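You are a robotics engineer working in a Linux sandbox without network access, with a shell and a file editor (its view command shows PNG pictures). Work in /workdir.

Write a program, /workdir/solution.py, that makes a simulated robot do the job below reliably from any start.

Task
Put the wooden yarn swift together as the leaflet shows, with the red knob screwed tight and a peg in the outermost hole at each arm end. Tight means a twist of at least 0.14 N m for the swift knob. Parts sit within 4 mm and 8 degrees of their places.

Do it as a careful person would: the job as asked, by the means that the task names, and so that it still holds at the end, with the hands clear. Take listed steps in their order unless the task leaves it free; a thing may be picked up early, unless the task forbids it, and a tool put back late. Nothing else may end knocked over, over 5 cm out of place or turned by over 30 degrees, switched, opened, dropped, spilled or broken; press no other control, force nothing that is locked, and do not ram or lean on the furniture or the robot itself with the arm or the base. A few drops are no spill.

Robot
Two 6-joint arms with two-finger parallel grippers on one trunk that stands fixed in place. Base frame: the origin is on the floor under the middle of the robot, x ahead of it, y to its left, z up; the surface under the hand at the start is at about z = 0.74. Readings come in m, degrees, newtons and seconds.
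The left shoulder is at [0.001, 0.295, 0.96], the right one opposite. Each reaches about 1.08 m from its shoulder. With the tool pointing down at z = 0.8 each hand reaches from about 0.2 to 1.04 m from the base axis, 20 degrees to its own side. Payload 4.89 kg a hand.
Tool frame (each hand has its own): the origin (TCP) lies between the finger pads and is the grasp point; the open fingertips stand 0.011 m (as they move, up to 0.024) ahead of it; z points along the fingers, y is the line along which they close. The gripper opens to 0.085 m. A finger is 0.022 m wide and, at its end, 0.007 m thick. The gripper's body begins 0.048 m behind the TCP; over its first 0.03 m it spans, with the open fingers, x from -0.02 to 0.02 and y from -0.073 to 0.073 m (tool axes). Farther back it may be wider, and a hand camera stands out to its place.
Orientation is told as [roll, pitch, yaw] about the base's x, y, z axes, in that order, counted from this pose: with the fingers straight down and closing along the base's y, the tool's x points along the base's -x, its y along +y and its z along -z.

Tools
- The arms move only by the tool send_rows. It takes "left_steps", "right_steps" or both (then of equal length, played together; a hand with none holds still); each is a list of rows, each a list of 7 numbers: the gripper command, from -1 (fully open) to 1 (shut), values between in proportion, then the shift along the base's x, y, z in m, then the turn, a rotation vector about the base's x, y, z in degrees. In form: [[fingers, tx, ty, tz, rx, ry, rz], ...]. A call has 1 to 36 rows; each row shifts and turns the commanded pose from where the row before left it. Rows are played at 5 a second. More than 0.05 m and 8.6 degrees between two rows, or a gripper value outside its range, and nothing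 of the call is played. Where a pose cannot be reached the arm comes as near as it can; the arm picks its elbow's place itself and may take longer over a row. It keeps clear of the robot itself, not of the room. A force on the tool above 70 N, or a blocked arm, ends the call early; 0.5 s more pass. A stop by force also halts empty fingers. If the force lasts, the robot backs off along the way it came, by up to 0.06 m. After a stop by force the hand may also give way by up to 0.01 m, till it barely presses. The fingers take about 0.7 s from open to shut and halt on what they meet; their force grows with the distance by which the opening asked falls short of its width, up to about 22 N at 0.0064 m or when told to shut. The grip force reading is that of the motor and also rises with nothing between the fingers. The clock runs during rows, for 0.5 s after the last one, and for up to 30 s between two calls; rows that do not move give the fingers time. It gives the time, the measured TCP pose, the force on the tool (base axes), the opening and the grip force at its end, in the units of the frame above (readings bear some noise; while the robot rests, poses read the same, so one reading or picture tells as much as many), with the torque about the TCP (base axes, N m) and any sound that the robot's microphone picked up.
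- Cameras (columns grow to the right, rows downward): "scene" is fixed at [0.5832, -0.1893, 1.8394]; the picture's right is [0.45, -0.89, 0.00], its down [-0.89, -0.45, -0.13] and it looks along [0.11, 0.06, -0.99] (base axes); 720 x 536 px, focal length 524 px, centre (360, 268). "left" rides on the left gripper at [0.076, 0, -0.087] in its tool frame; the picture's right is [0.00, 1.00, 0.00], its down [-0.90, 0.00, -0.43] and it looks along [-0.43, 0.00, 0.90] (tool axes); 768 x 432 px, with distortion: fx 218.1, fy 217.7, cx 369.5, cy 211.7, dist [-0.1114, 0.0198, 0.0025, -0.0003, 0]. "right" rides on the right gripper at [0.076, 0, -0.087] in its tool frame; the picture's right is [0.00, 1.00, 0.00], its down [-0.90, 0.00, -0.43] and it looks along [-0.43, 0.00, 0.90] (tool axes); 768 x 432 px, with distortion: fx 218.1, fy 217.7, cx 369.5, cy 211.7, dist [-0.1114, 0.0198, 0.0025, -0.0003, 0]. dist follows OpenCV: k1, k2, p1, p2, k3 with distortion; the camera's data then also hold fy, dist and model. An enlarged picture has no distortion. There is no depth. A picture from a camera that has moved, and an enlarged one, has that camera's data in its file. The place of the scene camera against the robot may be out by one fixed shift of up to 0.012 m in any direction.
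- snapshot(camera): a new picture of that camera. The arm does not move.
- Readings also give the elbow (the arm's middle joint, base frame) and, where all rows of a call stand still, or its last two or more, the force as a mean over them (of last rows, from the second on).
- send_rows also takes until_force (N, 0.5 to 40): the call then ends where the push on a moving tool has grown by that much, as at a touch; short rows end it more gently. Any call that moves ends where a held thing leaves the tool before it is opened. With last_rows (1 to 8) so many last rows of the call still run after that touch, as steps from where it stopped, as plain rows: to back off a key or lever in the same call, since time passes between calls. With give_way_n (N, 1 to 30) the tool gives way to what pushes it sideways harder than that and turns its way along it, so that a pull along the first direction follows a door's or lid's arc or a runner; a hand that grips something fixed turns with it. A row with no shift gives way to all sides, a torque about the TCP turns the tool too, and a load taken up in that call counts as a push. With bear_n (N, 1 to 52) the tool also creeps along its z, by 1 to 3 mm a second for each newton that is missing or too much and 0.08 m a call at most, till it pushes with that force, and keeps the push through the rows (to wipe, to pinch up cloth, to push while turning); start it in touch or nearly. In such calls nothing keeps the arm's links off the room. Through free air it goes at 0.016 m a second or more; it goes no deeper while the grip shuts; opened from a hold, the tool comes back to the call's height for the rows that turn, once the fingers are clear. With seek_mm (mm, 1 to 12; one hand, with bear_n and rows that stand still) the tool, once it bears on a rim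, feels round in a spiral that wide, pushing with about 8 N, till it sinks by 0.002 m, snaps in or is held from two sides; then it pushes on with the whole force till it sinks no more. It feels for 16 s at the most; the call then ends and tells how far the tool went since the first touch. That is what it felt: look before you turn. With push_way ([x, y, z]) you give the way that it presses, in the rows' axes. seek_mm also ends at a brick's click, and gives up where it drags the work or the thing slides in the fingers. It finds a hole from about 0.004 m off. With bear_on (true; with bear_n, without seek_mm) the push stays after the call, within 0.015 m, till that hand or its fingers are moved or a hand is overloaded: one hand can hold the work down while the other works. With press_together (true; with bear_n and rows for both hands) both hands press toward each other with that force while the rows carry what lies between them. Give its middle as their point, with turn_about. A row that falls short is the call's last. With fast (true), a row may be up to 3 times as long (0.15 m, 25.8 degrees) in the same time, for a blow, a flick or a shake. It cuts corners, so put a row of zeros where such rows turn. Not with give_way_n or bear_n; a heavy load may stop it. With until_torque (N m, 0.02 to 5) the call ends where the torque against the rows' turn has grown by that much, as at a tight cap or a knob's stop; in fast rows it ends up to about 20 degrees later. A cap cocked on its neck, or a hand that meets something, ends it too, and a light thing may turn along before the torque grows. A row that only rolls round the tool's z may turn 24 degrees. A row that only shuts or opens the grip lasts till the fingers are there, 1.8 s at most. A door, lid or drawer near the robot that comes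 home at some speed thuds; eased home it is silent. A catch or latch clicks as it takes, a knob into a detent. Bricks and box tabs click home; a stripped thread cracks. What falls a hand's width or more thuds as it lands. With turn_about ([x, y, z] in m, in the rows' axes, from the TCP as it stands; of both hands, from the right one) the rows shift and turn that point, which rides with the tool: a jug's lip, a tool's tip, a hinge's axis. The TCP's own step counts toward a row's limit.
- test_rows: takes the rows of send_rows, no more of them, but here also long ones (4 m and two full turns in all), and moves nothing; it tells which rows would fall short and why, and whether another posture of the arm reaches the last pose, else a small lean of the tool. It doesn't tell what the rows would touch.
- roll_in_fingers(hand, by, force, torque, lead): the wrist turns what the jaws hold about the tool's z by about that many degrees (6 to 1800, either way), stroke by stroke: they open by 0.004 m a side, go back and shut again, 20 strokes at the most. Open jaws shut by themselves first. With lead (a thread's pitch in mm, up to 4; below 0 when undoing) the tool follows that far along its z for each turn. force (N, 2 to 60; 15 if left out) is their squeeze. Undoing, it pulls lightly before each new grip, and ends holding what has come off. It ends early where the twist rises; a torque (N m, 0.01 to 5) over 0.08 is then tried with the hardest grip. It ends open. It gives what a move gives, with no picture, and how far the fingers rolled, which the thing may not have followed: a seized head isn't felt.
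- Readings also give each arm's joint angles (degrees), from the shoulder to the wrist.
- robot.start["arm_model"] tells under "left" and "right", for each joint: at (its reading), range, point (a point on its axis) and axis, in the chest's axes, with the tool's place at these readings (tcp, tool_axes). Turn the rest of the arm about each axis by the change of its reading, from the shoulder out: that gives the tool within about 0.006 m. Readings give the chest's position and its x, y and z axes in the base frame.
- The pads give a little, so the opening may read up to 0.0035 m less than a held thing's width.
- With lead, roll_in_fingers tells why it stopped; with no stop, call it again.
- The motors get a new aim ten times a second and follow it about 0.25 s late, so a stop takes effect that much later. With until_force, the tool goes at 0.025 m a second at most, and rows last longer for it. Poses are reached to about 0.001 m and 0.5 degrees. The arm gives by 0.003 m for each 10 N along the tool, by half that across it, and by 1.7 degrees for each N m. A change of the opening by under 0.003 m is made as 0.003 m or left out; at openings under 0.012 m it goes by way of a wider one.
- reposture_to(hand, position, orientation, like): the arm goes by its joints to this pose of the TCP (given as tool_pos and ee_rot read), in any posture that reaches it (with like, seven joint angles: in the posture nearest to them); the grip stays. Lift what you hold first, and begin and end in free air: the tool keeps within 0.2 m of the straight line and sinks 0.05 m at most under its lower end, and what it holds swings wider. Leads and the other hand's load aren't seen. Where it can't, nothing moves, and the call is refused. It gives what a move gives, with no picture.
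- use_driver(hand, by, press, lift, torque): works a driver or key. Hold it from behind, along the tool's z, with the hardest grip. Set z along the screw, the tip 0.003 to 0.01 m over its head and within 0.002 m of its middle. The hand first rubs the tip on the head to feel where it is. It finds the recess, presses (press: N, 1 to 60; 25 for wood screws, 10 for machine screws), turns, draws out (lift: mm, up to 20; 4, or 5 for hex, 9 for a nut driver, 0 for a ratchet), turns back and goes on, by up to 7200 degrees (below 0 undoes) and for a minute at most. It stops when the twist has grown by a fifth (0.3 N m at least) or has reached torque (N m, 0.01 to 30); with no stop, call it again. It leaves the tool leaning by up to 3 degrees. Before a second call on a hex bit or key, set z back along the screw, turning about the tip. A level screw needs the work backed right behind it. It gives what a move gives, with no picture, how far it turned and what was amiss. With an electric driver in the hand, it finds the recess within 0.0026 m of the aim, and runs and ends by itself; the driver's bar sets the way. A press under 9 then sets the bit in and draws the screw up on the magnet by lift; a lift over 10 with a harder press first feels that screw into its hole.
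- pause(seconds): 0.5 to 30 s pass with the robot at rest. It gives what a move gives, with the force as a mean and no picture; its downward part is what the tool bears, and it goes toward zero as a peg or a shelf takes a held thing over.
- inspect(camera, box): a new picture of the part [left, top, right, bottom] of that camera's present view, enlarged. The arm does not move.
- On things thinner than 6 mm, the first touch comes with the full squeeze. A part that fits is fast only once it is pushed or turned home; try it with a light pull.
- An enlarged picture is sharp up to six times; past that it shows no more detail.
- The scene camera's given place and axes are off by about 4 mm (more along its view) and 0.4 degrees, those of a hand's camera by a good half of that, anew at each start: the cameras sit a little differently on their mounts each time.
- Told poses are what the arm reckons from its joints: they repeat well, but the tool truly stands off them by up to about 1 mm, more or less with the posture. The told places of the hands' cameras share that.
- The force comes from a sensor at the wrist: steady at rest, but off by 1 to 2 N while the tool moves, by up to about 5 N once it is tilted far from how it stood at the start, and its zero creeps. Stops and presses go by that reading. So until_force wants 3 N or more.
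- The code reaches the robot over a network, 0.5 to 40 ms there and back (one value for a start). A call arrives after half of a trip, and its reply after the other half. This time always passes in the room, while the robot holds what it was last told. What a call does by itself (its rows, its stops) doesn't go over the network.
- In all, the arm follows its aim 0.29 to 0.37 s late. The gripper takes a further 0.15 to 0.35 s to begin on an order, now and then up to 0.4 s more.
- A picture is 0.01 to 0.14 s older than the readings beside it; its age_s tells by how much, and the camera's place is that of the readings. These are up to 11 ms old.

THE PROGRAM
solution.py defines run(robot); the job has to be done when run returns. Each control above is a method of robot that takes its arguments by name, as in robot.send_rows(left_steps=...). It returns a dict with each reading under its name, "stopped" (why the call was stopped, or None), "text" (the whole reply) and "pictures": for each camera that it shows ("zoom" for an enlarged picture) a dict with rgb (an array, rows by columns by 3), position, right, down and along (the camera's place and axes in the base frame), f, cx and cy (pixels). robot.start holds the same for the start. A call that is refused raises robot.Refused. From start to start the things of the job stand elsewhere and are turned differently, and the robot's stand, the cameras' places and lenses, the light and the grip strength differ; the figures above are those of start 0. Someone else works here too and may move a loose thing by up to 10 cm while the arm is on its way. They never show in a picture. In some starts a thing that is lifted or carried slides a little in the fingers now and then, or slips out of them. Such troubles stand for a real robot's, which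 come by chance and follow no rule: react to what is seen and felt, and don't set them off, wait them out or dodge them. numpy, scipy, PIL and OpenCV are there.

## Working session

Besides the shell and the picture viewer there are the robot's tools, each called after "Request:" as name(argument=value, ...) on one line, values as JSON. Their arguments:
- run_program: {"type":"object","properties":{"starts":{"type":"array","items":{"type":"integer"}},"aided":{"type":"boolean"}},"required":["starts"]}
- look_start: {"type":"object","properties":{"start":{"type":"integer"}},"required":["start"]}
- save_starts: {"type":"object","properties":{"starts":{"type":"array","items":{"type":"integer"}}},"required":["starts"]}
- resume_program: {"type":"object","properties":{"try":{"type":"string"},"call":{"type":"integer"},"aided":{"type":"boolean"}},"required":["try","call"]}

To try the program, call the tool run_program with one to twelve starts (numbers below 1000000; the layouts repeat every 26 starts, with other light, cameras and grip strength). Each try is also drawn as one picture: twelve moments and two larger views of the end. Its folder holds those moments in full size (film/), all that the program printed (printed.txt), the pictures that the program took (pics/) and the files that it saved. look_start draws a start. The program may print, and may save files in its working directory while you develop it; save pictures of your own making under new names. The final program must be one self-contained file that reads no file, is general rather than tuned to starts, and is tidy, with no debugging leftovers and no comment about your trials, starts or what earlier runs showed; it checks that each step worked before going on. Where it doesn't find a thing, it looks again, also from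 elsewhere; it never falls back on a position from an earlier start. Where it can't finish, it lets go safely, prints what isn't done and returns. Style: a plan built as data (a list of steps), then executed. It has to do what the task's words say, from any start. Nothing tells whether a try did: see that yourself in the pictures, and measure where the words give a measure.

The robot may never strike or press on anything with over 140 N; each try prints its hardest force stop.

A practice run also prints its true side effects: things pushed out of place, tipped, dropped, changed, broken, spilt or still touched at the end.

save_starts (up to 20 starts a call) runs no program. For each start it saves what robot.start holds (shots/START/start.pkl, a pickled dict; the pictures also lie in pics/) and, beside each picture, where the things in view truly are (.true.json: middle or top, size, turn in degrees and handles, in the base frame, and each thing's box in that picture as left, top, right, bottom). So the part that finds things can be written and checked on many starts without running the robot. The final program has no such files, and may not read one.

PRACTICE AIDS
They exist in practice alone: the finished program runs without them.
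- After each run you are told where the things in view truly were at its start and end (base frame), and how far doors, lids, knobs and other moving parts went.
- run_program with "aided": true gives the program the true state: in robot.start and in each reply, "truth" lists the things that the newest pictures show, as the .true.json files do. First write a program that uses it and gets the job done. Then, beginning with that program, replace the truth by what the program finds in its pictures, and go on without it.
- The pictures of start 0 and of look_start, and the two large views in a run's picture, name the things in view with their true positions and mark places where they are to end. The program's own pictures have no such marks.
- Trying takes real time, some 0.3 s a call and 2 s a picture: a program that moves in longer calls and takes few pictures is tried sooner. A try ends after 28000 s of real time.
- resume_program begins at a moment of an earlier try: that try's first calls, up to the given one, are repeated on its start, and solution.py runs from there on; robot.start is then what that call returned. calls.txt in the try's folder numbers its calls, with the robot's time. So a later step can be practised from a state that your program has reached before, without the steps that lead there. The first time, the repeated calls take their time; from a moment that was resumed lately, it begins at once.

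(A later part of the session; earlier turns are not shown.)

```bash
cd /workdir && cat src/g_looking.py src/f_bench.py
```

```text
# ---------------------------------------------------------------- moving about and looking

# Bars of one size: the one with its notch on top, and the one with its notch underneath.
LOOKALIKES = {shape: pair for pair in ((LOWER_ARM, UPPER_ARM), (PIN_FOOT, CROSS_FOOT)) for shape in pair}

# Where the hand cameras look the table over from: x, y for the left, y for the right, z, yaw for the left.
LOOKOUTS = [(0.63, 0.14, -0.40, 1.17, 0), (0.70, 0.24, -0.50, 1.13, -25), (0.66, 0.05, -0.31, 1.10, 20)]

# Views that show up a camera's mount: the tool's spin and lean, where in the picture the bar lies, and how far off.
CHECK_VIEWS = [(0, 0, 0, -0.3, 0.17), (-100, 0, 0.8, -0.6, 0.15), (0, -25, -0.8, 0, 0.2), (0, 25, -0.8, -0.6, 0.15),
               (100, 25, 0.8, -0.6, 0.15), (100, -25, 0.8, 0, 0.2)]

# Where in the picture a fallen thing lies in the views that are taken of it.
SEEK_VIEWS = [(0.55, 0.05), (0, -0.4), (-0.55, 0.05)]

# How far a travelling hand keeps off things.
BERTH = 14 * MM

PARKED = {"left": (0.50, 0.52, 1.05), "right": (0.50, -0.68, 1.05)}


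class Looker:
    """Moves the hands about over the bench and finds out where things are."""

    def __init__(self, robot):
        self.robot, self.bench = robot, Bench()
        self.hands = [Hand(robot, name) for name in ("left", "right")]
        self.berth = BERTH

    def other(self, hand):
        return self.hands[hand is self.hands[0]]

    def room_on_way(self, hand, path):
        """How near the gripper and its load come to anything along a path."""
        rooms = [self.bench.room(hand, pose, max(hand.opening, hand.width), hand.held) for pose in path]
        if hand.held:
            rooms += [self.bench.room_for(hand.held, pose @ hand.hold) for pose in path]
        return min(rooms)

    def kept_low(self, hand, path, lowest):
        """The path, let down toward some height along the stretches where there is ample room under it."""
        dips = np.zeros(len(path))
        for i, pose in enumerate(path):
            for dip in np.arange(12 * MM, pose[2, 3] - lowest, 12 * MM):
                if self.room_on_way(hand, [raised(pose, -dip)]) < self.berth + 14 * MM:
                    break
                dips[i] = dip
        return [raised(pose, -dips[max(i - 3, 0):i + 4].min()) for i, pose in enumerate(path)]

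    def cross(self, hand, target):
        """Rise no higher than is needed to pass over things, cross, and come down to the target."""
        lowest = min(hand.aim[2, 3], target[2, 3])
        for floor in lowest + np.arange(0, 0.25, 0.012):
            start, end = (hand.drawn_in(raised(pose, max(0.0, floor - pose[2, 3]))) for pose in (hand.aim, target))
            path = [start, *hand.between(start, end, 12 * MM, 3)]
            if self.room_on_way(hand, path) > self.berth:
                break
        if hand.held:
            path = self.kept_low(hand, path, lowest)
            hand.move(*path[:-1:2], path[-1], target, pace=25 * MM)
        else:
            hand.move(start, end, target, pace=45 * MM)

    def travel(self, hand, target):
        """Cross to a target once the other hand is out of the way."""
        self.park(self.other(hand))
        self.cross(hand, target)

    def park(self, hand):
        place = tool_pose(PARKED[hand.name])
        if apart(hand.aim, place) > 0.02:
            self.cross(hand, place)

    def look_over(self, lookout):
        """Map the table from a pair of wide pictures."""
        x, *ys, z, yaw = lookout
        for hand, y, side in zip(self.hands, ys, (1, -1)):
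            if (hand.aim[1, 3] - y) * side < -0.05:
                self.park(hand)
        for hand, y, side in zip(self.hands, ys, (1, -1)):
            tool = tool_pose((0, 0, 0), side * yaw, 10)
            hand.opening = WIDEST
            self.cross(hand, shifted(tool, np.array((x, y, z)) - (tool @ hand.camera)[:3, 3]))
        table = TableMap([hand.overview() for hand in self.hands])
        if self.bench.map:
            table.top = self.bench.map.top
        self.bench.map = table

    def verify(self, thing, guess):
        """Fit a thing to the wide pictures near a guess, and judge that by a close-up and against its lookalike."""
        shapes, others = LOOKALIKES.get(thing.shape, [thing.shape]), self.bench.near(guess, thing)
        turn_reach = 0 if thing.shape.round else 4
        wide = {shape: locate(self.bench.map.views_of(guess), shape, guess, 14 * MM, turn_reach, 3, others) for shape in shapes}
        if wide[thing.shape].score < 0.2:
            return wide[thing.shape]
        hand = min(self.hands, key=lambda hand: apart(hand.pose, guess))
        view = hand.close_up(middle_of(thing.shape, wide[thing.shape].pose, 15 * MM))
        close = {shape: locate([view], shape, wide[shape].pose, 4 * MM, turn_reach / 4, 3, others) for shape in shapes}
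        scores = {shape: min((wide[shape].score + 2 * fit.score) / 3, fit.score + 0.1) for shape, fit in close.items()}
        likeliest = max(shapes, key=lambda shape: scores[shape] + 0.3 * close[shape].marks.get("lip", 0.35))
        pose = close[thing.shape].pose
        return Fit(level(*pose[:2, 3], TABLE, yaw_of(pose)), scores[thing.shape] * (likeliest is thing.shape), {})

    def find(self, thing):
        """Look for a loose thing where it last was and then wherever its colour shows."""
        guesses = [] if thing.pose is None else [level(*thing.pose[:2, 3], TABLE, yaw_of(thing.pose))]
        guesses += self.bench.map.patches(thing.shape, 3, taken=self.bench.besides(thing))
        best = Fit(None, 0.0, {})
        for guess in guesses:
            if thing.shape is RACK and guess[0, 0] < 0:
                guess = guess @ level(0, 0, 0, 180)
            best = max(best, self.verify(thing, guess), key=lambda fit: fit.score)
            if best.score > 0.62:
                break
        if best.score > 0.45:
            thing.pose = best.pose
        return best.score > 0.45

    def view_from(self, hand, point, spin, lean, *sight, distance):
        """The tool's pose with a point at some place in the camera's picture, so far off or as much more as is safe."""
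        tool = tool_pose((0, 0, 0), hand.posture(tool_pose(point))[1] + spin, lean)
        tool = shifted(tool, point - apply(tool @ hand.camera, unit(np.array([*sight, 1])) * distance))
        while self.bench.room(hand, tool, WIDEST) < 20 * MM:
            tool = raised(tool, 15 * MM)
        return tool

    def seek_near(self, thing, guess):
        """Look from three sides at a place where a thing may lie any way round."""
        shape, reach = thing.shape, (90 if thing.shape.round else 45) * MM
        point = np.array([*apply(guess, shape.middle)[:2], TABLE + 30 * MM])
        hand = min(self.hands, key=lambda hand: overreach(hand, point, 0))
        half = shape.size[:2] / 2 + reach
        corners = apply(level(*point, yaw_of(guess)), list(itertools.product(*zip(-half, half), (-0.03, 0.05))))
        views = []
        for sight in SEEK_VIEWS:
            self.travel(hand, hand.drawn_in(self.view_from(hand, point, 0, 0, *sight, distance=0.3)))
            views.append(hand.close_up(corners))
        return locate_fallen(views, shape, guess, reach, self.bench.besides(thing))

    def seek(self, thing):
        """Look for a fallen thing where its colour shows and where it last was, and then where it seemed likeliest."""
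        shape, best = thing.shape, Fit(thing.pose, 0.0, {})
        size = shape.size[[2, 1]] if shape is PEG else shape.size[:2]
        patches = self.bench.map.patches(RACK if shape is WASHER else shape, 2, size, self.bench.besides(thing))
        guesses = sorted(patches + [thing.pose], key=lambda guess: apart(guess, thing.pose) + 0.12 * (guess is thing.pose))
        for guess in guesses + [None]:
            best = max(best, self.seek_near(thing, best.pose if guess is None else guess), key=lambda fit: fit.score)
            if best.score > 0.72:
                break
        if best.score > 0.55:
            thing.pose, thing.racked = best.pose, thing.racked and np.linalg.norm((best.pose - thing.pose)[:3, 3]) < 4 * MM
        return best.score > 0.55

    def find_rack(self):
        """What stands in the rack goes along with it."""
        rack = self.bench.one(RACK)
        before = rack.pose
        if self.find(rack) and before is None:
            for shape, places in ((PEG, RACK_PEGS), (WASHER, RACK_WASHERS)):
                for thing, place in zip((thing for thing in self.bench.things if thing.shape is shape), places):
                    thing.pose, thing.racked = rack.pose @ place, True
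        elif before is not None:
            self.bench.shift([thing for thing in self.bench.things if thing.racked], before, rack.pose)

    def fit_body(self, views, things, reach, turn_reach):
        """Fit some parts of the swift as one body. Returns whether they show."""
        base = self.bench.one(PIN_FOOT).pose
        body = group(base, [(thing.shape, thing.pose) for thing in things])
        fit = locate(views, body, base, reach, turn_reach, 1.0, self.bench.near(base, *things))
        if fit.score > 0.35:
            self.bench.shift(things, base, level(*fit.pose[:2, 3], TABLE, yaw_of(fit.pose)))
        return fit.score > 0.35

    def fit_swift(self, views, reach, turn_reach):
        """Fit what has been put together; its arms can turn against its feet."""
        swift, rotor = self.bench.swift(), self.bench.rotor()
        found = self.fit_body(views, swift, reach, turn_reach)
        if found and rotor:
            for things in (rotor, [thing for thing in swift if thing not in rotor]):
                self.fit_body(views, things, MM, turn_reach + 8)
        return found

    def survey(self):
        """Find everything, from further lookouts if something does not show from the first. Returns what is missing."""
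        bench = self.bench
        wanted = [thing for thing in bench.things if not thing.seated and thing.shape is not LEAFLET]
        for lookout in LOOKOUTS:
            self.look_over(lookout)
            if bench.one(LEAFLET).pose is None:
                bench.one(LEAFLET).pose = bench.map.find_leaflet(View(self.robot.start["pictures"]["scene"])).pose
            if bench.swift():
                views = bench.map.views_of(bench.one(PIN_FOOT).pose)
                self.fit_swift(views, 12 * MM, 4) or self.fit_swift(views, 0.11, 30)
            for thing in wanted:
                if thing.shape is RACK:
                    self.find_rack()
                elif thing.pose is None:
                    self.find(thing)
                elif not thing.racked:
                    thing.doubted = thing.doubted or not thing.flat or not self.find(thing)
            for thing in wanted:
                thing.doubted = thing.doubted and not self.seek(thing)
            wanted = [thing for thing in wanted if not thing.known]
            if not wanted:
                break
        return wanted

    def check_camera(self, hand, thing):
        """Work out how a camera sits on its mount, and how high its arm takes the table to be, from views of a bar."""
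        views = []
        for *way, distance in CHECK_VIEWS:
            tool = self.view_from(hand, apply(thing.pose, UP * thing.shape.height), *way, distance=distance)
            if np.isfinite(hand.strain(tool)):
                self.travel(hand, tool)
                views.append(hand.close_up(middle_of(thing.shape, thing.pose, 8 * MM)))
        mount, fits = calibrate(views, thing.shape, thing.pose, self.bench.near(thing.pose, thing))
        if sum(fit.score > 0.6 for fit in fits) < 4:
            raise Trouble(f"the {thing.name} did not show well enough to check the {hand.name} camera")
        hand.correct(mount, UP * (TABLE - fits[0].pose[2, 3]))

    def check_cameras(self):
        bars = [self.bench.one(shape) for shape in (LOWER_ARM, UPPER_ARM, CROSS_FOOT)]
        for hand in self.hands:
            self.check_camera(hand, min(bars, key=lambda bar: abs(overreach(hand, bar.pose[:3, 3], 0.6))))

    def look_at(self, hand, thing, reach=12 * MM):
        """Find a thing in a close-up near its last known place. Returns whether it is there."""
        shape, pose = thing.shape, thing.pose
        view = hand.close_up(middle_of(shape, pose, reach))
        if thing.tumbled:
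            pose = level(*apply(pose, shape.middle), yaw_of(pose))
            shape = group(pose, [(shape, thing.pose)])
        fit = locate([view], shape, pose, reach, 0 if shape.round else 3, 1.0, self.bench.near(pose, thing))
        if fit.score > 0.45:
            self.bench.shift([thing], pose, fit.pose)
        return fit.score > 0.45

    def measure_hold(self, hand):
        """See how the held thing sits between the pads: it can slide and tip there, but hardly twist."""
        thing = hand.held
        shape, guess = thing.shape, hand.pose @ hand.hold
        shank = apply(guess, PEG.hull()[:32] * (2, 2, 1.6) - UP * 25 * MM)
        view = hand.close_up(shank if shape is PEG else middle_of(shape, guess, 5 * MM))
        guess, others = view.tool @ hand.hold, self.bench.near(guess, thing)
        spread = np.array([5, 0.5, 2.5, 0.8, 5, 0 if shape.round else 0.8])
        fit = refine([view], shape, guess, spread, 2.5 * MM, others)
        for sunk in np.arange(0, {PEG: 30, SPACER: 15, KNOB: 15}.get(shape, 5), 5) * MM:
            if fit.score < (0.8 if shape is PEG else 0.7):
                slid = search([view], shape, raised(guess, -sunk), (15 * MM, 1.5 * MM), 0, others)
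                fit = max(fit, refine([view], shape, slid, spread, 3 * MM, others), key=lambda fit: fit.score)
        if abs((inverse(guess) @ fit.pose)[2, 3]) < 1.5 * MM:
            tipped = not shape.round or slant(inverse(guess) @ fit.pose) > 3
            fit = refine([view], shape, fit.pose, spread * (1, 1, 0, tipped, tipped, 1), 1.5 * MM, others, prior=guess)
        if fit.score > 0.4:
            hand.hold = inverse(view.tool) @ fit.pose
        thing.pose = hand.pose @ hand.hold


# ---------------------------------------------------------------- what is where

class Thing:
    """A part or a fixture. Once it is doubted, its pose only tells where it was last."""

    def __init__(self, name, shape, pose=None):
        self.name, self.shape, self.pose = name, shape, pose
        self.taken_from, self.seat = [], None
        self.seated, self.racked, self.doubted = False, False, False

    def doubt(self, what):
        """Have the thing looked for anew. Returns the trouble to raise."""
        self.seated, self.doubted = False, True
        return Trouble(f"the {self.name} {what}")

    def settle_at(self, pose):
        self.pose, self.seated, self.doubted = pose, True, False

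    @property
    def known(self):
        return self.pose is not None and not self.doubted

    @property
    def flat(self):
        """Whether it lies on the table, the right way up."""
        return slant(self.pose) < 3 and abs(self.pose[2, 3] - TABLE) < 3 * MM
< truncated lines 287-299 >
..., 10 if shape.round else 180)]
    return [twin for twin in poses if abs(twin[2, 1]) < 0.15 or not shape.round]


def middle_of(shape, pose, margin=0.0):
    """Points round the part of a thing that a close-up has to show."""
    half = np.minimum(shape.size[:2] / 2, 0.11 if shape is RACK else 0.03) + margin
    return apply(pose, list(itertools.product((-half[0], half[0]), (-half[1], half[1]), (0, shape.height))))


class Bench:
    """The table, the things on it and the room between them."""

    def __init__(self):
        kit = [("rack", RACK), ("lower arm", LOWER_ARM), ("upper arm", UPPER_ARM), ("cross foot", CROSS_FOOT),
               ("pin foot", PIN_FOOT), ("knob", KNOB), ("spacer", SPACER), ("leaflet", LEAFLET)]
        self.things = [Thing(*entry) for entry in kit + [("washer", WASHER)] * 2 + [("peg", PEG)] * 4]
        self.map = None

    def one(self, shape):
        return next(thing for thing in self.things if thing.shape is shape)

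    def besides(self, *left_out):
        """Shape and pose of each thing whose place is known, except these."""
        return [(thing.shape, thing.pose) for thing in self.things if thing.known and thing not in left_out]

    def near(self, pose, *left_out):
        """The things that may show beside or in front of something at a pose."""
        return [(shape, place) for shape, place in self.besides(*left_out) if shape.distance(place, pose[:3, 3]) < 0.13]

    def shift(self, things, old, new):
        """Things that move as one went from an old pose to a new one."""
        for thing in things:
            thing.pose = new @ inverse(old) @ thing.pose

    def swift(self):
        return [thing for thing in self.things if thing.seated]

    def rotor(self):
        """The arms and the pegs in them."""
        return [thing for thing in self.swift() if thing.shape in (LOWER_ARM, UPPER_ARM, PEG)]

    def gap(self, balls, *left_out):
        """The least distance between some balls and the things."""
        middle = balls[:, :3].mean(0)
        extent = np.linalg.norm(balls[:, :3] - middle, axis=1).max() + 0.1
        return min([0.05] + [np.min(shape.distance(pose, balls[:, :3]) - balls[:, 3])
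                             for shape, pose in self.besides(*left_out) if shape.distance(pose, middle) < extent])

    def room(self, hand, tool, opening, *left_out):
        """How near an arm and its gripper come to anything. The fingertips may go right down to the table."""
        gripper, links = hand.hulls(tool, opening)
        balls = np.vstack([gripper, links])
        above = balls[:, 2] - balls[:, 3] - TABLE
        if above.min() <= 0:
            return 0.0
        return min(self.gap(gripper, *left_out), self.gap(links, *left_out), above[balls[:, 3] > 0].min() - 5 * MM)

    def room_for(self, thing, pose):
        """How near a carried thing comes to anything else."""
        points = apply(pose, thing.shape.hull())
        return min(self.gap(np.pad(points, ((0, 0), (0, 1))), thing), points[:, 2].min() - TABLE)


# ---------------------------------------------------------------- ways to grip

HOVER = 45 * MM
DRAWN_BACK = pose_of((0, 0, -70 * MM))

# The tool's pose in the thing's axes, the opening of the fingers on it, and how awkward that is.
Grip = namedtuple("Grip", "tool width cost")

# The height at which the pads meet a thing, how far the fingertips reach below that, and the least height of the tips.
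PADS = {SPACER: (14, 9, 3), KNOB: (15, 8, 3), WASHER: (1.5, 3, -4), PEG: (74, 23.5, 0)}

# How far the tool may lean either way in a grip that puts a round thing on the swift.
LEANS = {SPACER: (-35, 35), KNOB: (0, 0), WASHER: (-10, 10), PEG: (0, 35)}


def pitched_grip(shape, lean, pads, offset=0.0):
    """A grip across the thing's y, with the tool leaning about the line along which the fingers close."""
    height, depth, lowest = np.array(pads) * MM
    slope = np.radians(abs(lean))
    depth = min(depth, (height - lowest - 11 * MM * np.sin(slope)) / np.cos(slope))
    tool = nudge(tool_pose((offset, 0, height), 0, lean), (0, 0, depth - reach_of_fingers(shape.size[1]), 0, 0, 0))
    return Grip(tool, shape.size[1], abs(lean) / 12)


def tumbled_grips(shape, pose):
    """Grips on a round thing that lies tilted, on its side or on its head: across it, or else on its two ends."""
    height, depth = PADS[shape][0], -1.5 if shape is WASHER else 6
    for at, way, lean in itertools.product({PEG: (70, 50, 30, 85)}.get(shape, [height]), (0, 180), (0, 20, -20, 35, -35, -45, -55)):
        point = apply(pose, UP * at * MM)
        grip = pitched_grip(shape, lean, ((point[2] - TABLE) / MM, depth, 0.8))
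        if at > 60 or shape is not PEG or lean == 0:
            yield grip._replace(tool=inverse(pose) @ level(*point[:2], TABLE, yaw_of(pose) + way) @ grip.tool,
                                cost=grip.cost + abs(at - height) / 15)
    if shape in (SPACER, KNOB) and abs(slant(pose) - 90) < 10:
        middle = apply(pose, shape.middle)
        grip = pitched_grip(Shape(shape.size[[0, 2, 1]] / MM), 0, (0, 4, -10))
        for way in (90, 270):
            yield grip._replace(tool=inverse(pose) @ level(*middle, yaw_of(pose) + way) @ grip.tool, cost=4)


def bar_grips(shape, ways):
    """Grips on an upright bar, each so far from its middle and with so much lean."""
    pads = (shape.height / MM / 2 + 2, shape.height / MM / 2 - 2, 3)
    return [pitched_grip(shape, lean, pads, offset * MM) for offset, lean in ways]


def rolled_grips(shape, quarters):
    """A grip from above on either half of a bar that lies rolled by so many quarter turns; the camera is outermost."""
    box = Shape((shape.size[[0, 2, 1]] if quarters % 2 else shape.size) / MM)
    frame, (grip,) = box.posed(shape.middle, turn((-90 * quarters, 0, 0))), bar_grips(box, [(-38, 0)])
    return [grip._replace(tool=frame @ level(0, 0, 0, yaw) @ grip.tool) for yaw in (0, 180)]


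def grips_of(thing, loose):
    """The grips with which a thing can be put on the swift or, if loose, merely be moved."""
    shape = thing.shape
    if thing.tumbled and shape is WASHER and thing.low:
        return []
    if thing.tumbled:
        return list(tumbled_grips(shape, thing.pose)) if shape.round else rolled_grips(shape, quarters_of(thing.pose))
    if shape is WASHER and not thing.racked:
        return [pitched_grip(shape, 0, (1.5, -1.5, 0))]
    if shape.round:
        least, most = LEANS[shape] if not loose or shape in (WASHER, PEG) else (-55, 35)
        return [pitched_grip(shape, lean, PADS[shape]) for lean in (0, 10, -10, 18, -18, 26, -26, 35, -35, -45, -55)
                if least <= lean <= most]
    return bar_grips(shape, [(35, 0), (35, 12), (35, -12)] + [(-38, 0), (-38, 15), (-38, 28), (38, -28)] * loose)


def presses_on(shape):
    """Ways to set both fingertips on top of a bar, so as to slide it."""
    opening = 60 * MM
    for lean, twist in itertools.product((0, 18, 32, -32, -45, -55), (0, 12, -12)):
        tool = tool_pose((0, 0, 0), 90 + twist, lean)
        corner = apply(tool, (np.sign(lean) * 11 * MM, 0, reach_of_fingers(opening) + MM))
        yield Grip(shifted(tool, UP * shape.height - corner), opening, abs(lean) / 20 + abs(twist) / 12)


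Stance = namedtuple("Stance", "cost pose opening")


def best_stance(bench, hand, thing, poses, tool, width, lift=HOVER):
    """Of several poses for a thing, the one where the hand has most reach and room, and the opening to use."""
    strains = [hand.strain(pose @ tool) + hand.strain(raised(pose @ tool, lift)) for pose in poses]
    best = Stance(np.inf, None, None)
    for index in np.argsort(strains):
        if strains[index] >= best.cost:
            break
        low = poses[index] @ tool
        for margin in np.array([7, 4.5, 2.5]) * MM:
            opening = width + 2 * margin
            room = min(bench.room(hand, raised(low, height), gap, thing)
                       for height, gap in ((1.4 * MM, width), (0, opening), (0.02, opening), (0.045, opening)))
            cost = strains[index] + 6 * ramp(min(room, margin), 7 * MM, 0) ** 2 + ramp(room, 15 * MM, 0)
            if room > 1.5 * MM and cost < best.cost:
                best = Stance(cost, poses[index], opening)
            if room > margin:
                break
    return best


def meeting_pose(shape, tools):
    """Where in the air two hands can best grip a bar at once, given each one's tool pose in the bar's axes."""
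    def cost(pose):
        first, second = (np.vstack(hand.hulls(pose @ tool, WIDEST)) for hand, tool in tools.items())
        gap = np.min(np.linalg.norm(first[:, None, :3] - second[:, :3], axis=-1) - first[:, 3:] - second[:, 3])
        strain = sum(hand.strain(pose @ tool) + hand.strain(pose @ tool @ DRAWN_BACK) for hand, tool in tools.items())
        return strain - 15 * pose[0, 3] + 100 * (gap < 25 * MM)

    ahead, up = np.array([1, 0, 0]), unit(sum(tool[:3, 2] for tool in tools.values()) * (0, -1, -1))
    rotation = np.stack([ahead, np.cross(up, ahead), up])
    return min((shape.posed((x, 0, TABLE + 0.21), turn(UP * yaw) @ rotation)
                for x in (0.7, 0.65, 0.6, 0.55) for yaw in range(0, 360, 15)), key=cost)


# ---------------------------------------------------------------- where to build

# How many of the bars are on the swift by the time that a part is picked up; for other things, all of them.
BARS_BEFORE = {PIN_FOOT: 0, CROSS_FOOT: 1, SPACER: 2, LOWER_ARM: 2, UPPER_ARM: 3}


def footprint_gap(shape, pose, points):
    """The distance, seen from above, from points to a thing."""
    if shape.round:
        return np.linalg.norm(points[..., :2] - apply(pose, shape.middle)[:2], axis=-1) - shape.size[0] / 2
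    local = (points[..., :2] - pose[:2, 3]) @ pose[:2, :2]
    if shape is LEAFLET:
        local = local - (LEAFLET.size[0] / 2, 0)
    return np.linalg.norm(np.maximum(np.abs(local) - shape.size[:2] / 2, 0), axis=-1)


def spine(shape, places, yaw=0.0):
    """For places (x, y, yaw), points along the middle line of a thing that lies there."""
    half = (shape.size[0] - shape.size[1]) / 2 + 6 * MM * (not shape.round)
    angles = np.radians(places[:, 2] + yaw)
    steps = np.linspace(-half, half, 1 + int(half / 0.012))
    return places[:, None, :2] + steps[:, None] * np.stack([np.cos(angles), np.sin(angles)], 1)[:, None]


def overreach(hand, points, reach):
    """How much farther than so far from the arm's base some points lie."""
    return np.linalg.norm(points[..., :2] - hand.base[:2], axis=-1) - reach


def places_on(bench, step, yaws):
    front, right, left = bench.map.top
    return np.array(list(itertools.product(np.arange(front, front + 0.42, step), np.arange(right, left, step), yaws)))


def choose_site(bench, hands):
    """The best spots to build on, each with the loose things that would be in the way there."""
    foot, rack = bench.one(PIN_FOOT), bench.one(RACK)
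    places = np.vstack([[*foot.pose[:2, 3], yaw_of(foot.pose)], places_on(bench, 0.01, np.arange(0, 180, 7.5))])
    far = np.max([overreach(hand, places, 0.85) for hand in hands], 0)
    moved = (np.arange(len(places)) > 0)[far < 0.035]
    places, far = places[far < 0.035], far[far < 0.035]
    bars = [(shape, spine(shape, places, yaw)) for shape, yaw in YAWS.items()]
    pegger = min(hands, key=lambda hand: overreach(hand, rack.pose[:3, 3], 0))
    farthest = np.max([overreach(pegger, points, 0.90).max(1) for _, points in bars[2:]], 0)
    inside = np.min([bench.map.inside(points).min(1) - shape.size[1] / 2 for shape, points in bars[:2]], 0)
    costs = 1.0 * moved + 2 * ramp(far, 0, 0.035) ** 2 + 3 * ramp(farthest, 0, 0.13) + 2 * ramp(inside, 0.05, 0.01) ** 2
    costs += ramp(np.min([bench.map.inside(points).min(1) for _, points in bars[2:]], 0), 0.04, -0.04)
    costs[(farthest > 0.13) | (inside < 0.008)] = np.inf
    blocked = {}
    for thing in (thing for thing in bench.things if thing is not foot and not thing.racked):
        gap = np.min([footprint_gap(thing.shape, thing.pose, points).min(1) - shape.size[1] / 2
                      for shape, points in bars[:BARS_BEFORE.get(thing.shape)]], 0)
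        least = 0.03 if thing.shape in (RACK, LEAFLET) else 0.018
        crowding = 1.5 * ramp(gap, least + 0.035, least) ** 2
        blocked[thing] = gap < least
        costs += np.where(blocked[thing], np.inf if thing.shape in (RACK, LEAFLET) else 4 - thing.shape.round, crowding)
    return [(level(*places[i, :2], TABLE, places[i, 2]), [thing for thing in blocked if blocked[thing][i]])
            for i in np.argsort(costs)[:400:10] if np.isfinite(costs[i])]


def outline_at(site, thing):
    """The bars of the swift that a loose thing has to keep out of the way of."""
    bars = list(YAWS.items())[:BARS_BEFORE.get(thing.shape)]
    return [] if site is None else [(shape, site @ level(0, 0, 0, yaw)) for shape, yaw in bars]


def free_spots(bench, hands, thing, kept_free):
    """Places to put a thing down, away from other things and from what is kept free, the handiest first."""
    shape = thing.shape
    places = places_on(bench, 0.015, [0] if shape.round else np.arange(0, 180, 10))
    places = places[np.min([overreach(hand, places, 0.86) for hand in hands], 0) < 0]
    points, half = spine(shape, places), shape.size[1:].max() / 2 if shape.round else shape.size[1] / 2
    gap = np.min([footprint_gap(*other, points).min(1) for other in bench.besides(thing) + kept_free], 0) - half
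    inside = bench.map.inside(points).min(1) - half
    costs = 3 * ramp(gap, 0.06, 0.02) ** 2 + 2 * ramp(inside, 0.06, 0.01) ** 2 \
        + 3 * np.linalg.norm(places[:, :2] - thing.pose[:2, 3], axis=1)
    costs[(gap < 0.02) | (inside < 0.01)] = np.inf
    return [level(*places[i, :2], TABLE, places[i, 2]) for i in np.argsort(costs)[:60:6] if np.isfinite(costs[i])]


def slides_of(bench, hands, thing):
    """Straight shifts that bring a far bar near, the best first, each with the things that lie in its way."""
    shape, found = thing.shape, []
    for way, length in itertools.product(range(100, 270, 10), np.arange(0.02, 0.25, 0.01)):
        places = np.array([[*(thing.pose[:3, 3] + along(way) * step)[:2], yaw_of(thing.pose)]
                           for step in np.arange(0.01, length + MM, 0.01)])
        far = min(overreach(hand, places[-1], 0.89) for hand in hands)
        if far < 0.025:
            gaps = {other: footprint_gap(other.shape, other.pose, spine(shape, places)).min() - shape.size[1] / 2
                    for other in bench.things if other.known and other is not thing and not other.racked}
            blockers = [other for other, gap in gaps.items() if gap < 8 * MM]
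            if not any(other.seated or other.shape in (RACK, LEAFLET) for other in blockers):
                crowding = sum(ramp(gap, 0.03, 8 * MM) for gap in gaps.values())
                found.append((10 * length + ramp(far, 0, 0.025) + crowding + 2 * len(blockers), along(way) * length, blockers))
    return [entry[1:] for entry in sorted(found, key=lambda entry: entry[0])]
```

```bash
cd /workdir && sed -n 290,340p src/h_steps.py; echo ------; sed -n 24,44p src/f_bench.py; echo -----; cat src/e_hand.py src/d_map.py
```

```text
                return self.travel(hand, pose)
        self.travel(hand, tool)

    def sight_hole(self, hand, seat):
        """Fit the end of an arm, which may sag or rise, to a close-up. Returns the picture and the place of the hole."""
        arm, mouth = self.bench.one(seat.on), raised(self.place_of(seat), seat.entry)
        view = hand.close_up(middle_of(WASHER, mouth, 30 * MM))
        end, best = arm.pose @ level(seat.out, 0, 0), Fit(None, 0.0, {})
        for tilt in (0, 1.2, -1.2, 2.4, -2.4):
            guess = nudge(arm.pose, (0, 0, 0, 0, tilt, 0)) @ level(seat.out, 0, 0)
            fit = locate([view], group(end, [(arm.shape, arm.pose)]), guess, 14 * MM, 4, 2 if tilt else 0.5,
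                         self.bench.near(mouth, arm))
            best = max(best, fit, key=lambda fit: fit.score)
            if best.score > 0.85:
                break
        if best.score < 0.4:
            raise Trouble("the end of the arm is not where it was")
        self.bench.shift(self.bench.rotor(), end, level(*best.pose[:2, 3], end[2, 3], yaw_of(best.pose)))
        return view, best.pose[:3, 3] + UP * (TABLE + seat.height - end[2, 3])

    def sight_pin(self, hand, seat):
        """Fit the swift and then its pin to a close-up. Returns the picture and the place of the pin."""
        foot = self.bench.one(PIN_FOOT)
        top = max(thing.pose[2, 3] + thing.shape.height for thing in self.bench.swift())
        view = hand.close_up(np.vstack([middle_of(SPACER, level(*foot.pose[:2, 3], top - SPACER.height), 20 * MM),
                                        apply(foot.pose, PIN.hull()[-8:] * (4, 4, 1))]))
        if not self.fit_swift([view], 8 * MM, 3):
            raise Trouble("the swift is not where it was")
        fit = refine([view], PIN, foot.pose, (1, 1, 0.3, 0, 0, 0), 1.2 * MM, self.bench.near(foot.pose, foot))
        return view, (*(fit.pose if fit.score > 0.4 else foot.pose)[:2, 3], TABLE + seat.height)

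    def sight_seat(self, hand, seat):
        """A close-up of a seat, and where exactly a part has to sit by that picture."""
        view, place = (self.sight_hole if seat.out else self.sight_pin)(hand, seat)
        return view, level(*place, yaw_of(self.place_of(seat)))

    def line_up(self, hand, seat):
        """Bring the held part just over its seat. Returns the tool's pose with the part seated, and the stance."""
        thing, goal = hand.held, self.place_of(seat)
        stance = self.stance_at(hand, thing, goal, hand.hold)
        if stance.pose is None:
            raise Trouble(f"the {thing.name} sits badly in the fingers")
        yaw, clear = yaw_of(stance.pose), seat.entry + seat.notch + (22 if thing.shape is PEG else 14) * MM
        mouth = goal[:3, 3] + UP * (seat.entry + seat.notch)
        self.look_past_load(hand, raised(level(*goal[:3, 3], yaw), clear) @ inverse(hand.hold), mouth)
        self.measure_hold(hand)
        _, seen = self.sight_seat(hand, seat)
        yaw += 0 if thing.shape.round else wrap(yaw_of(seen) - yaw, 180)
        tool = level(*seen[:3, 3], yaw) @ inverse(hand.hold)
        hand.move(raised(tool, clear), pace=10 * MM)
        hand.settle(raised(tool, seat.entry + 4 * MM), apply(hand.hold, UP * seat.notch))
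------

    @property
    def flat(self):
        """Whether it lies on the table, the right way up."""
        return slant(self.pose) < 3 and abs(self.pose[2, 3] - TABLE) < 3 * MM

    @property
    def low(self):
        return not self.racked and self.pose[2, 3] < TABLE + 12 * MM

    @property
    def tumbled(self):
        return slant(self.pose) > (4 if self.shape is WASHER else 10 if self.shape.round else 45)


def twins(shape, pose):
    """The poses in which a thing looks the same as in this one and is gripped along a level line."""
    poses = [pose @ level(0, 0, 0, yaw) for yaw in range(0, 360, 10 if shape.round else 180)]
    return [twin for twin in poses if abs(twin[2, 1]) < 0.15 or not shape.round]


-----


# ---------------------------------------------------------------- the hands

DOWN = np.diag([-1.0, 1.0, -1.0])
WIDEST = 85 * MM


def tool_pose(position, yaw=0.0, lean=0.0):
    """The tool pointing down and leaning toward the yaw; its camera is on the side away from the yaw."""
    return pose_of(position, turn(UP * yaw) @ turn((0, -lean, 0)) @ DOWN)


class Hand:
    """One arm with its gripper and camera. It keeps track of the pose it was told and of what it holds."""

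    def __init__(self, robot, name):
        self.robot, self.name = robot, name
        model = robot.start["arm_model"][name]
        points, axes = np.array(model["point"]), np.array(model["axis"])
        self.base = points[0] + robot.start["chest position"]
        self.sideways = (points[5] - points[0]) @ axes[1]
        self.span = np.linalg.norm(np.cross(np.diff(points[[1, 3, 4]], axis=0), axes[1]), axis=1).sum()
        self.wrist = abs((points[6] - points[5]) @ axes[5])
        self.length = abs((model["tcp"] - points[5]) @ axes[6])
        self.offset = np.zeros(3)
        self.read(robot.start)
        self.aim, self.opening = self.pose, WIDEST
        self.lens = View(robot.start["pictures"][name])
        self.camera, self.mount = inverse(self.pose) @ self.lens.told, np.eye(4)
        self.held, self.hold, self.idle_push = None, None, 0.0

    def read(self, reply):
        angles = reply[f"{self.name}_ee_rot"]
        self.pose = pose_of(reply[f"{self.name}_tool_pos"] + self.offset,
                            Rotation.from_euler("xyz", angles, degrees=True).as_matrix() @ DOWN)
        self.width = reply[f"{self.name}_width"]
        self.push = reply[f"{self.name}_force"][2]
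        self.twist = reply[f"{self.name}_torque"][2]

    def correct(self, mount, shift):
        """Take over how the camera sits on its mount and how far the arm's reckoning is out."""
        self.mount, self.offset = mount, self.offset + shift
        self.pose, self.aim = shifted(self.pose, shift), shifted(self.aim, shift)

    def bones(self, pose):
        """For a tool pose: the arm's heading, the axis of the wrist's middle joint, and the way to the forearm's end."""
        centre = pose[:3, 3] - self.length * pose[:3, 2] - self.base
        heading = bearing(centre) - np.degrees(np.arcsin(np.clip(self.sideways / np.hypot(*centre[:2]), -1, 1)))
        across = along(heading + 90)
        outward = unit(np.cross(pose[:3, 2], across))
        return heading, outward, centre - self.sideways * across - self.wrist * outward

    def posture(self, pose):
        """For a tool pose: the share of its span that the arm needs, its heading and the tool's spin from that."""
        heading, outward, joint = self.bones(pose)
        return np.linalg.norm(joint) / self.span, heading, bearing(-outward @ pose[:3, :2])

    def hulls(self, pose, opening):
        """Balls (x, y, z and radius) that cover the gripper, and balls that cover wrist and forearm."""
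        gripper = gripper_hull(opening)
        gripper[:, :3] = apply(pose, gripper[:, :3])
        heading, _, joint = self.bones(pose)
        across = along(heading + 90)
        elbow = (joint + unit(np.cross(joint, across)) * np.sqrt(max(self.span ** 2 - joint @ joint, 0))) / 2
        links = np.vstack([np.linspace(joint, joint + self.sideways * across, 4), np.linspace(joint, elbow, 9)])
        return gripper, np.insert(links + self.base, 3, 62 * MM, axis=1)

    def strain(self, pose):
        """How awkward a pose is for the arm; infinite where it is out of reach."""
        stretch, _, spin = self.posture(pose)
        if not 0.4 < stretch < 0.994 or abs(spin) > 170 or slant(pose) < 120:
            return np.inf
        return 3 * ramp(stretch, 0.95, 0.994) ** 2 + (spin / 170) ** 2

    def drawn_in(self, pose):
        """The pose, brought toward the arm's base as far as is needed to reach it."""
        while self.posture(pose)[0] > 0.996:
            pose = shifted(pose, along(self.posture(pose)[1]) * -MM)
        return pose

    def between(self, start, end, pace, turn_pace=8):
        """Poses on the way from one pose to another; the wrist never turns through its dead angle."""
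        ends = []
        for pose in (start, end):
            _, heading, spin = self.posture(pose)
            lean = turn_between(turn(UP * (heading + spin)) @ DOWN, pose[:3, :3])
            ends.append(np.concatenate([pose[:3, 3], lean, [heading + spin]]))
        change = ends[1] - ends[0]
        count = max(np.linalg.norm(change[:3]) / pace, (np.linalg.norm(change[3:6]) + abs(change[6])) / turn_pace, 1)
        return [pose_of(v[:3], turn(v[3:6]) @ turn(UP * v[6]) @ DOWN)
                for v in np.linspace(*ends, int(np.ceil(count)) + 1)[1:]]

    def play(self, poses, **options):
        """Send the rows that lead through the poses. Returns why the arm stopped early, if it did."""
        fingers = 1 - 2 * self.opening / WIDEST
        for first in range(0, len(poses), 36):
            path = [self.aim, *poses[first:first + 36]]
            rows = [[float(value) for value in (fingers, *(b - a)[:3, 3], *turn_between(a[:3, :3], b[:3, :3]))]
                    for a, b in zip(path, path[1:])]
            reply = self.robot.send_rows(**{f"{self.name}_steps": rows}, **options)
            self.read(reply)
            astray = np.linalg.norm((self.pose - path[-1])[:3, 3]) > 2.5 * MM
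            self.aim = self.pose if reply["stopped"] or astray else path[-1]
            self.check_hold()
            if reply["stopped"]:
                return reply["stopped"]
        return None

    def check_hold(self):
        if self.held and self.width < self.held.shape.width_in(self.hold) - 7 * MM:
            lost, self.held = self.held, None
            lost.pose = self.pose @ self.hold
            raise lost.doubt("slipped out of the fingers")

    def move(self, *targets, pace=40 * MM):
        """Go through free air and come to rest."""
        for way in (targets, targets[-1:]):
            stops = [self.aim, *way]
            path = [self.drawn_in(pose) for a, b in zip(stops, stops[1:]) for pose in self.between(a, b, pace)]
            stopped = self.play(path + path[-1:] * 2)
            if stopped:
                break
            if np.linalg.norm((self.pose - path[-1])[:3, 3]) < 2.5 * MM:
                return
        raise Trouble(f"the {self.name} hand did not get where it was sent ({stopped})")

    def sink(self, height, pace, force=4.0):
        """Go slowly straight down until the TCP is at a height, or to a touch. Returns whether there was one."""
        target = raised(self.aim, height - self.aim[2, 3])
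        return self.play(self.between(self.aim, target, pace), until_force=force) is not None

    def press(self, poses, force, **options):
        """Go through some poses while pressing straight down."""
        return self.play(poses, bear_n=max(1.0, float(force + self.idle_push)), push_way=[0, 0, -1], **options)

    def roll(self, angle):
        """Turn what stands between the fingers, stroke by stroke. Returns whether it began to resist."""
        reply = self.robot.roll_in_fingers(hand=self.name, by=angle, force=15, torque=0.07, lead=PITCH / MM)
        self.read(reply)
        self.aim, self.opening = self.pose, self.width
        return reply["stopped"] is not None

    def swing(self, axis, angle, step):
        """Poses that turn the tool clockwise about an upright line through a point."""
        centre = pose_of(axis)
        return [centre @ level(0, 0, 0, -yaw) @ inverse(centre) @ self.aim for yaw in np.arange(0, angle + step / 2, step)]

    def settle(self, target, point=(0, 0, 0), play=0.4 * MM):
        """Put a point of the tool right where a pose has it. Coming from one side makes the joints' friction repeat."""
        aside = UP * 5 * MM + along(self.posture(target)[1] + 90) * 2.5 * MM
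        for gain in (1, 1, 0.7, 0.5):
            self.aim = shifted(self.aim, gain * (apply(self.pose, point) - apply(self.aim, point)))
            self.play([shifted(target, aside * share) for share in (1, 1, 1, 0.5, 0, 0)])
            if np.linalg.norm((apply(self.pose, point) - apply(target, point))[:2]) < play:
                break
        self.aim, self.idle_push = raised(self.aim, (self.pose - self.aim)[2, 3]), self.push

    def set_opening(self, opening):
        self.opening = min(opening, WIDEST)
        self.play([self.aim])

    def view(self, picture):
        view = View({**picture, "position": picture["position"] + self.offset}, self.mount)
        view.tool = view.told @ inverse(self.camera)
        view.blockers.append((gripper_shape(self.width), view.tool))
        return view

    def overview(self):
        return self.view(self.robot.snapshot(camera=self.name)["pictures"][self.name])

    def close_up(self, points):
        """An enlarged picture of the region round some points."""
        pixels = self.lens.project(points, self.pose @ self.camera @ self.mount)
        low, high = np.clip(pixels.min(0), 0, self.lens.size), np.clip(pixels.max(0), 0, self.lens.size)
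        half = np.minimum(np.maximum((high - low) / 2 + 6, (64, 36)), self.lens.size / 2)
        middle = np.clip((low + high) / 2, half, self.lens.size - half)
        box = [int(round(value)) for value in (*(middle - half), *(middle + half))]
        return self.view(self.robot.inspect(camera=self.name, box=box)["pictures"]["zoom"])
# ---------------------------------------------------------------- the table from above

class TableMap:
    """The table as wide pictures show it, redrawn from above, in colours relative to its top."""

    CELL = 2.5 * MM
    CORNER, CELLS = np.array([0.42, -0.92]), (360, 600)

    def __init__(self, views):
        self.views = views
        self.grid = np.moveaxis(np.indices(self.CELLS), 0, -1) * self.CELL + self.CORNER
        self.hues = self.colours(TABLE + 15 * MM)
        self.top = self.find_top()

    def colours(self, height):
        """The hues at a height; each cell takes them from the nearest camera that sees it."""
        points = np.dstack([self.grid, np.full(self.CELLS, height)]).reshape(-1, 3)
        merged, nearest = np.full((len(points), 3), [-3.0, 0, 0]), np.full(len(points), np.inf)
        for view in self.views:
            distance = np.where(view.shows(points), np.linalg.norm(points - view.eye, axis=1), np.inf)
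            colours = hues(view.sample(view.project(points), 0.8))
            merged[distance < nearest] = against_table(colours, colours[distance < 1.25 * distance.min()])[distance < nearest]
            nearest = np.minimum(nearest, distance)
        return merged.reshape(*self.CELLS, 3).astype(np.float32)

    def find_top(self):
        """The table's front, right and left edge, as the x of the first and the y of the others."""
        light, red, yellow = np.moveaxis(self.colours(TABLE), -1, 0)
        plain = (light > -0.6) & (np.abs(red) < 0.17) & (np.abs(yellow) < 0.22)
        front = np.argmax(plain.mean(1) > 0.5 * plain.mean(1).max())
        across = np.flatnonzero(plain[front:front + 100].mean(0) > 0.5)
        return self.grid[front, 0, 0], self.grid[0, across[0], 1], self.grid[0, across[-1], 1]

    def inside(self, points):
        """How far points lie inside the table's edges."""
        front, right, left = self.top
        return np.min([points[..., 0] - front, points[..., 1] - right, left - points[..., 1]], 0)

    def patches(self, shape, count, size=None, taken=()):
        """Level poses where a patch of a thing's colour and size stands out, the best first."""
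        cells = np.dstack([self.grid, np.full(self.CELLS, TABLE + 10 * MM)])
        mask = likeness(shape, self.hues) * (self.inside(self.grid) > -5 * MM)
        for other, pose in taken:
            mask = mask * (other.distance(pose, cells) > 4 * MM)
        length, width = (int(side / self.CELL) // 2 * 2 + 1 for side in (shape.size[:2] if size is None else size))
        rim = 5 if min(length, width) > 20 else 4
        inside, ends, sides = np.zeros((3, length + 2 * rim + 4, width + 2 * rim + 8), np.float32)
        inside[rim + 3:-rim - 3, rim + 5:-rim - 5] = 1
        ends[:rim, rim + 4:-rim - 4] = ends[-rim:, rim + 4:-rim - 4] = 1
        sides[rim:-rim, :rim] = sides[rim:-rim, -rim:] = 1
        template = inside / inside.sum() - 0.3 * ends / ends.sum() - 0.6 * sides / sides.sum()
        span = int(np.hypot(*template.shape)) // 2 * 2 + 1
        best, yaws = np.full(self.CELLS, -1.0), np.zeros(self.CELLS)
        for yaw in [0] if length == width else range(0, 180, 3):
            spin = cv2.getRotationMatrix2D(tuple((np.array(template.shape[::-1]) - 1) / 2), yaw, 1)
            spin[:, 2] += (span - np.array(template.shape[::-1])) / 2
            score = cv2.filter2D(mask.astype(np.float32), -1, cv2.warpAffine(template, spin, (span, span)))
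            yaws[score > best], best = yaw, np.maximum(best, score)
        found = []
        while len(found) < count and best.max() > 0.3:
            cell = np.unravel_index(best.argmax(), best.shape)
            pose = level(*self.grid[cell], TABLE, yaws[cell])
            found.append(pose)
            local = np.abs((self.grid - pose[:2, 3]) @ pose[:2, :2])
            best[np.all(local < np.array([length * 0.6, width * 0.9]) * self.CELL, -1)] = -1
        return found

    def views_of(self, pose):
        """The pictures taken from near enough a place to show it well."""
        distances = np.array([np.linalg.norm(view.eye - pose[:3, 3]) for view in self.views])
        return [view for view, distance in zip(self.views, distances) if distance < 1.12 * distances.min()]

    def find_leaflet(self, scene):
        """The leaflet stands somewhere at the back and faces the robot."""
        fits = []
        for x, y in itertools.product((1.04, 0.96, 1.12, 1.2), (-0.16, -0.32, 0.0)):
            rough = search([scene, *self.views], LEAFLET, level(x, y, TABLE), (0.04, 0.08), 12)
            near, far = (locate(views, LEAFLET, rough, 20 * MM, 2, height=3) for views in (self.views, [scene]))
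            fits.append(Fit(near.pose if apart(near.pose, far.pose) < 0.03 else far.pose,
                            (near.score + far.score) / 2, {}))
            if fits[-1].score > 0.75:
                break
        return max(fits, key=lambda fit: fit.score)
```

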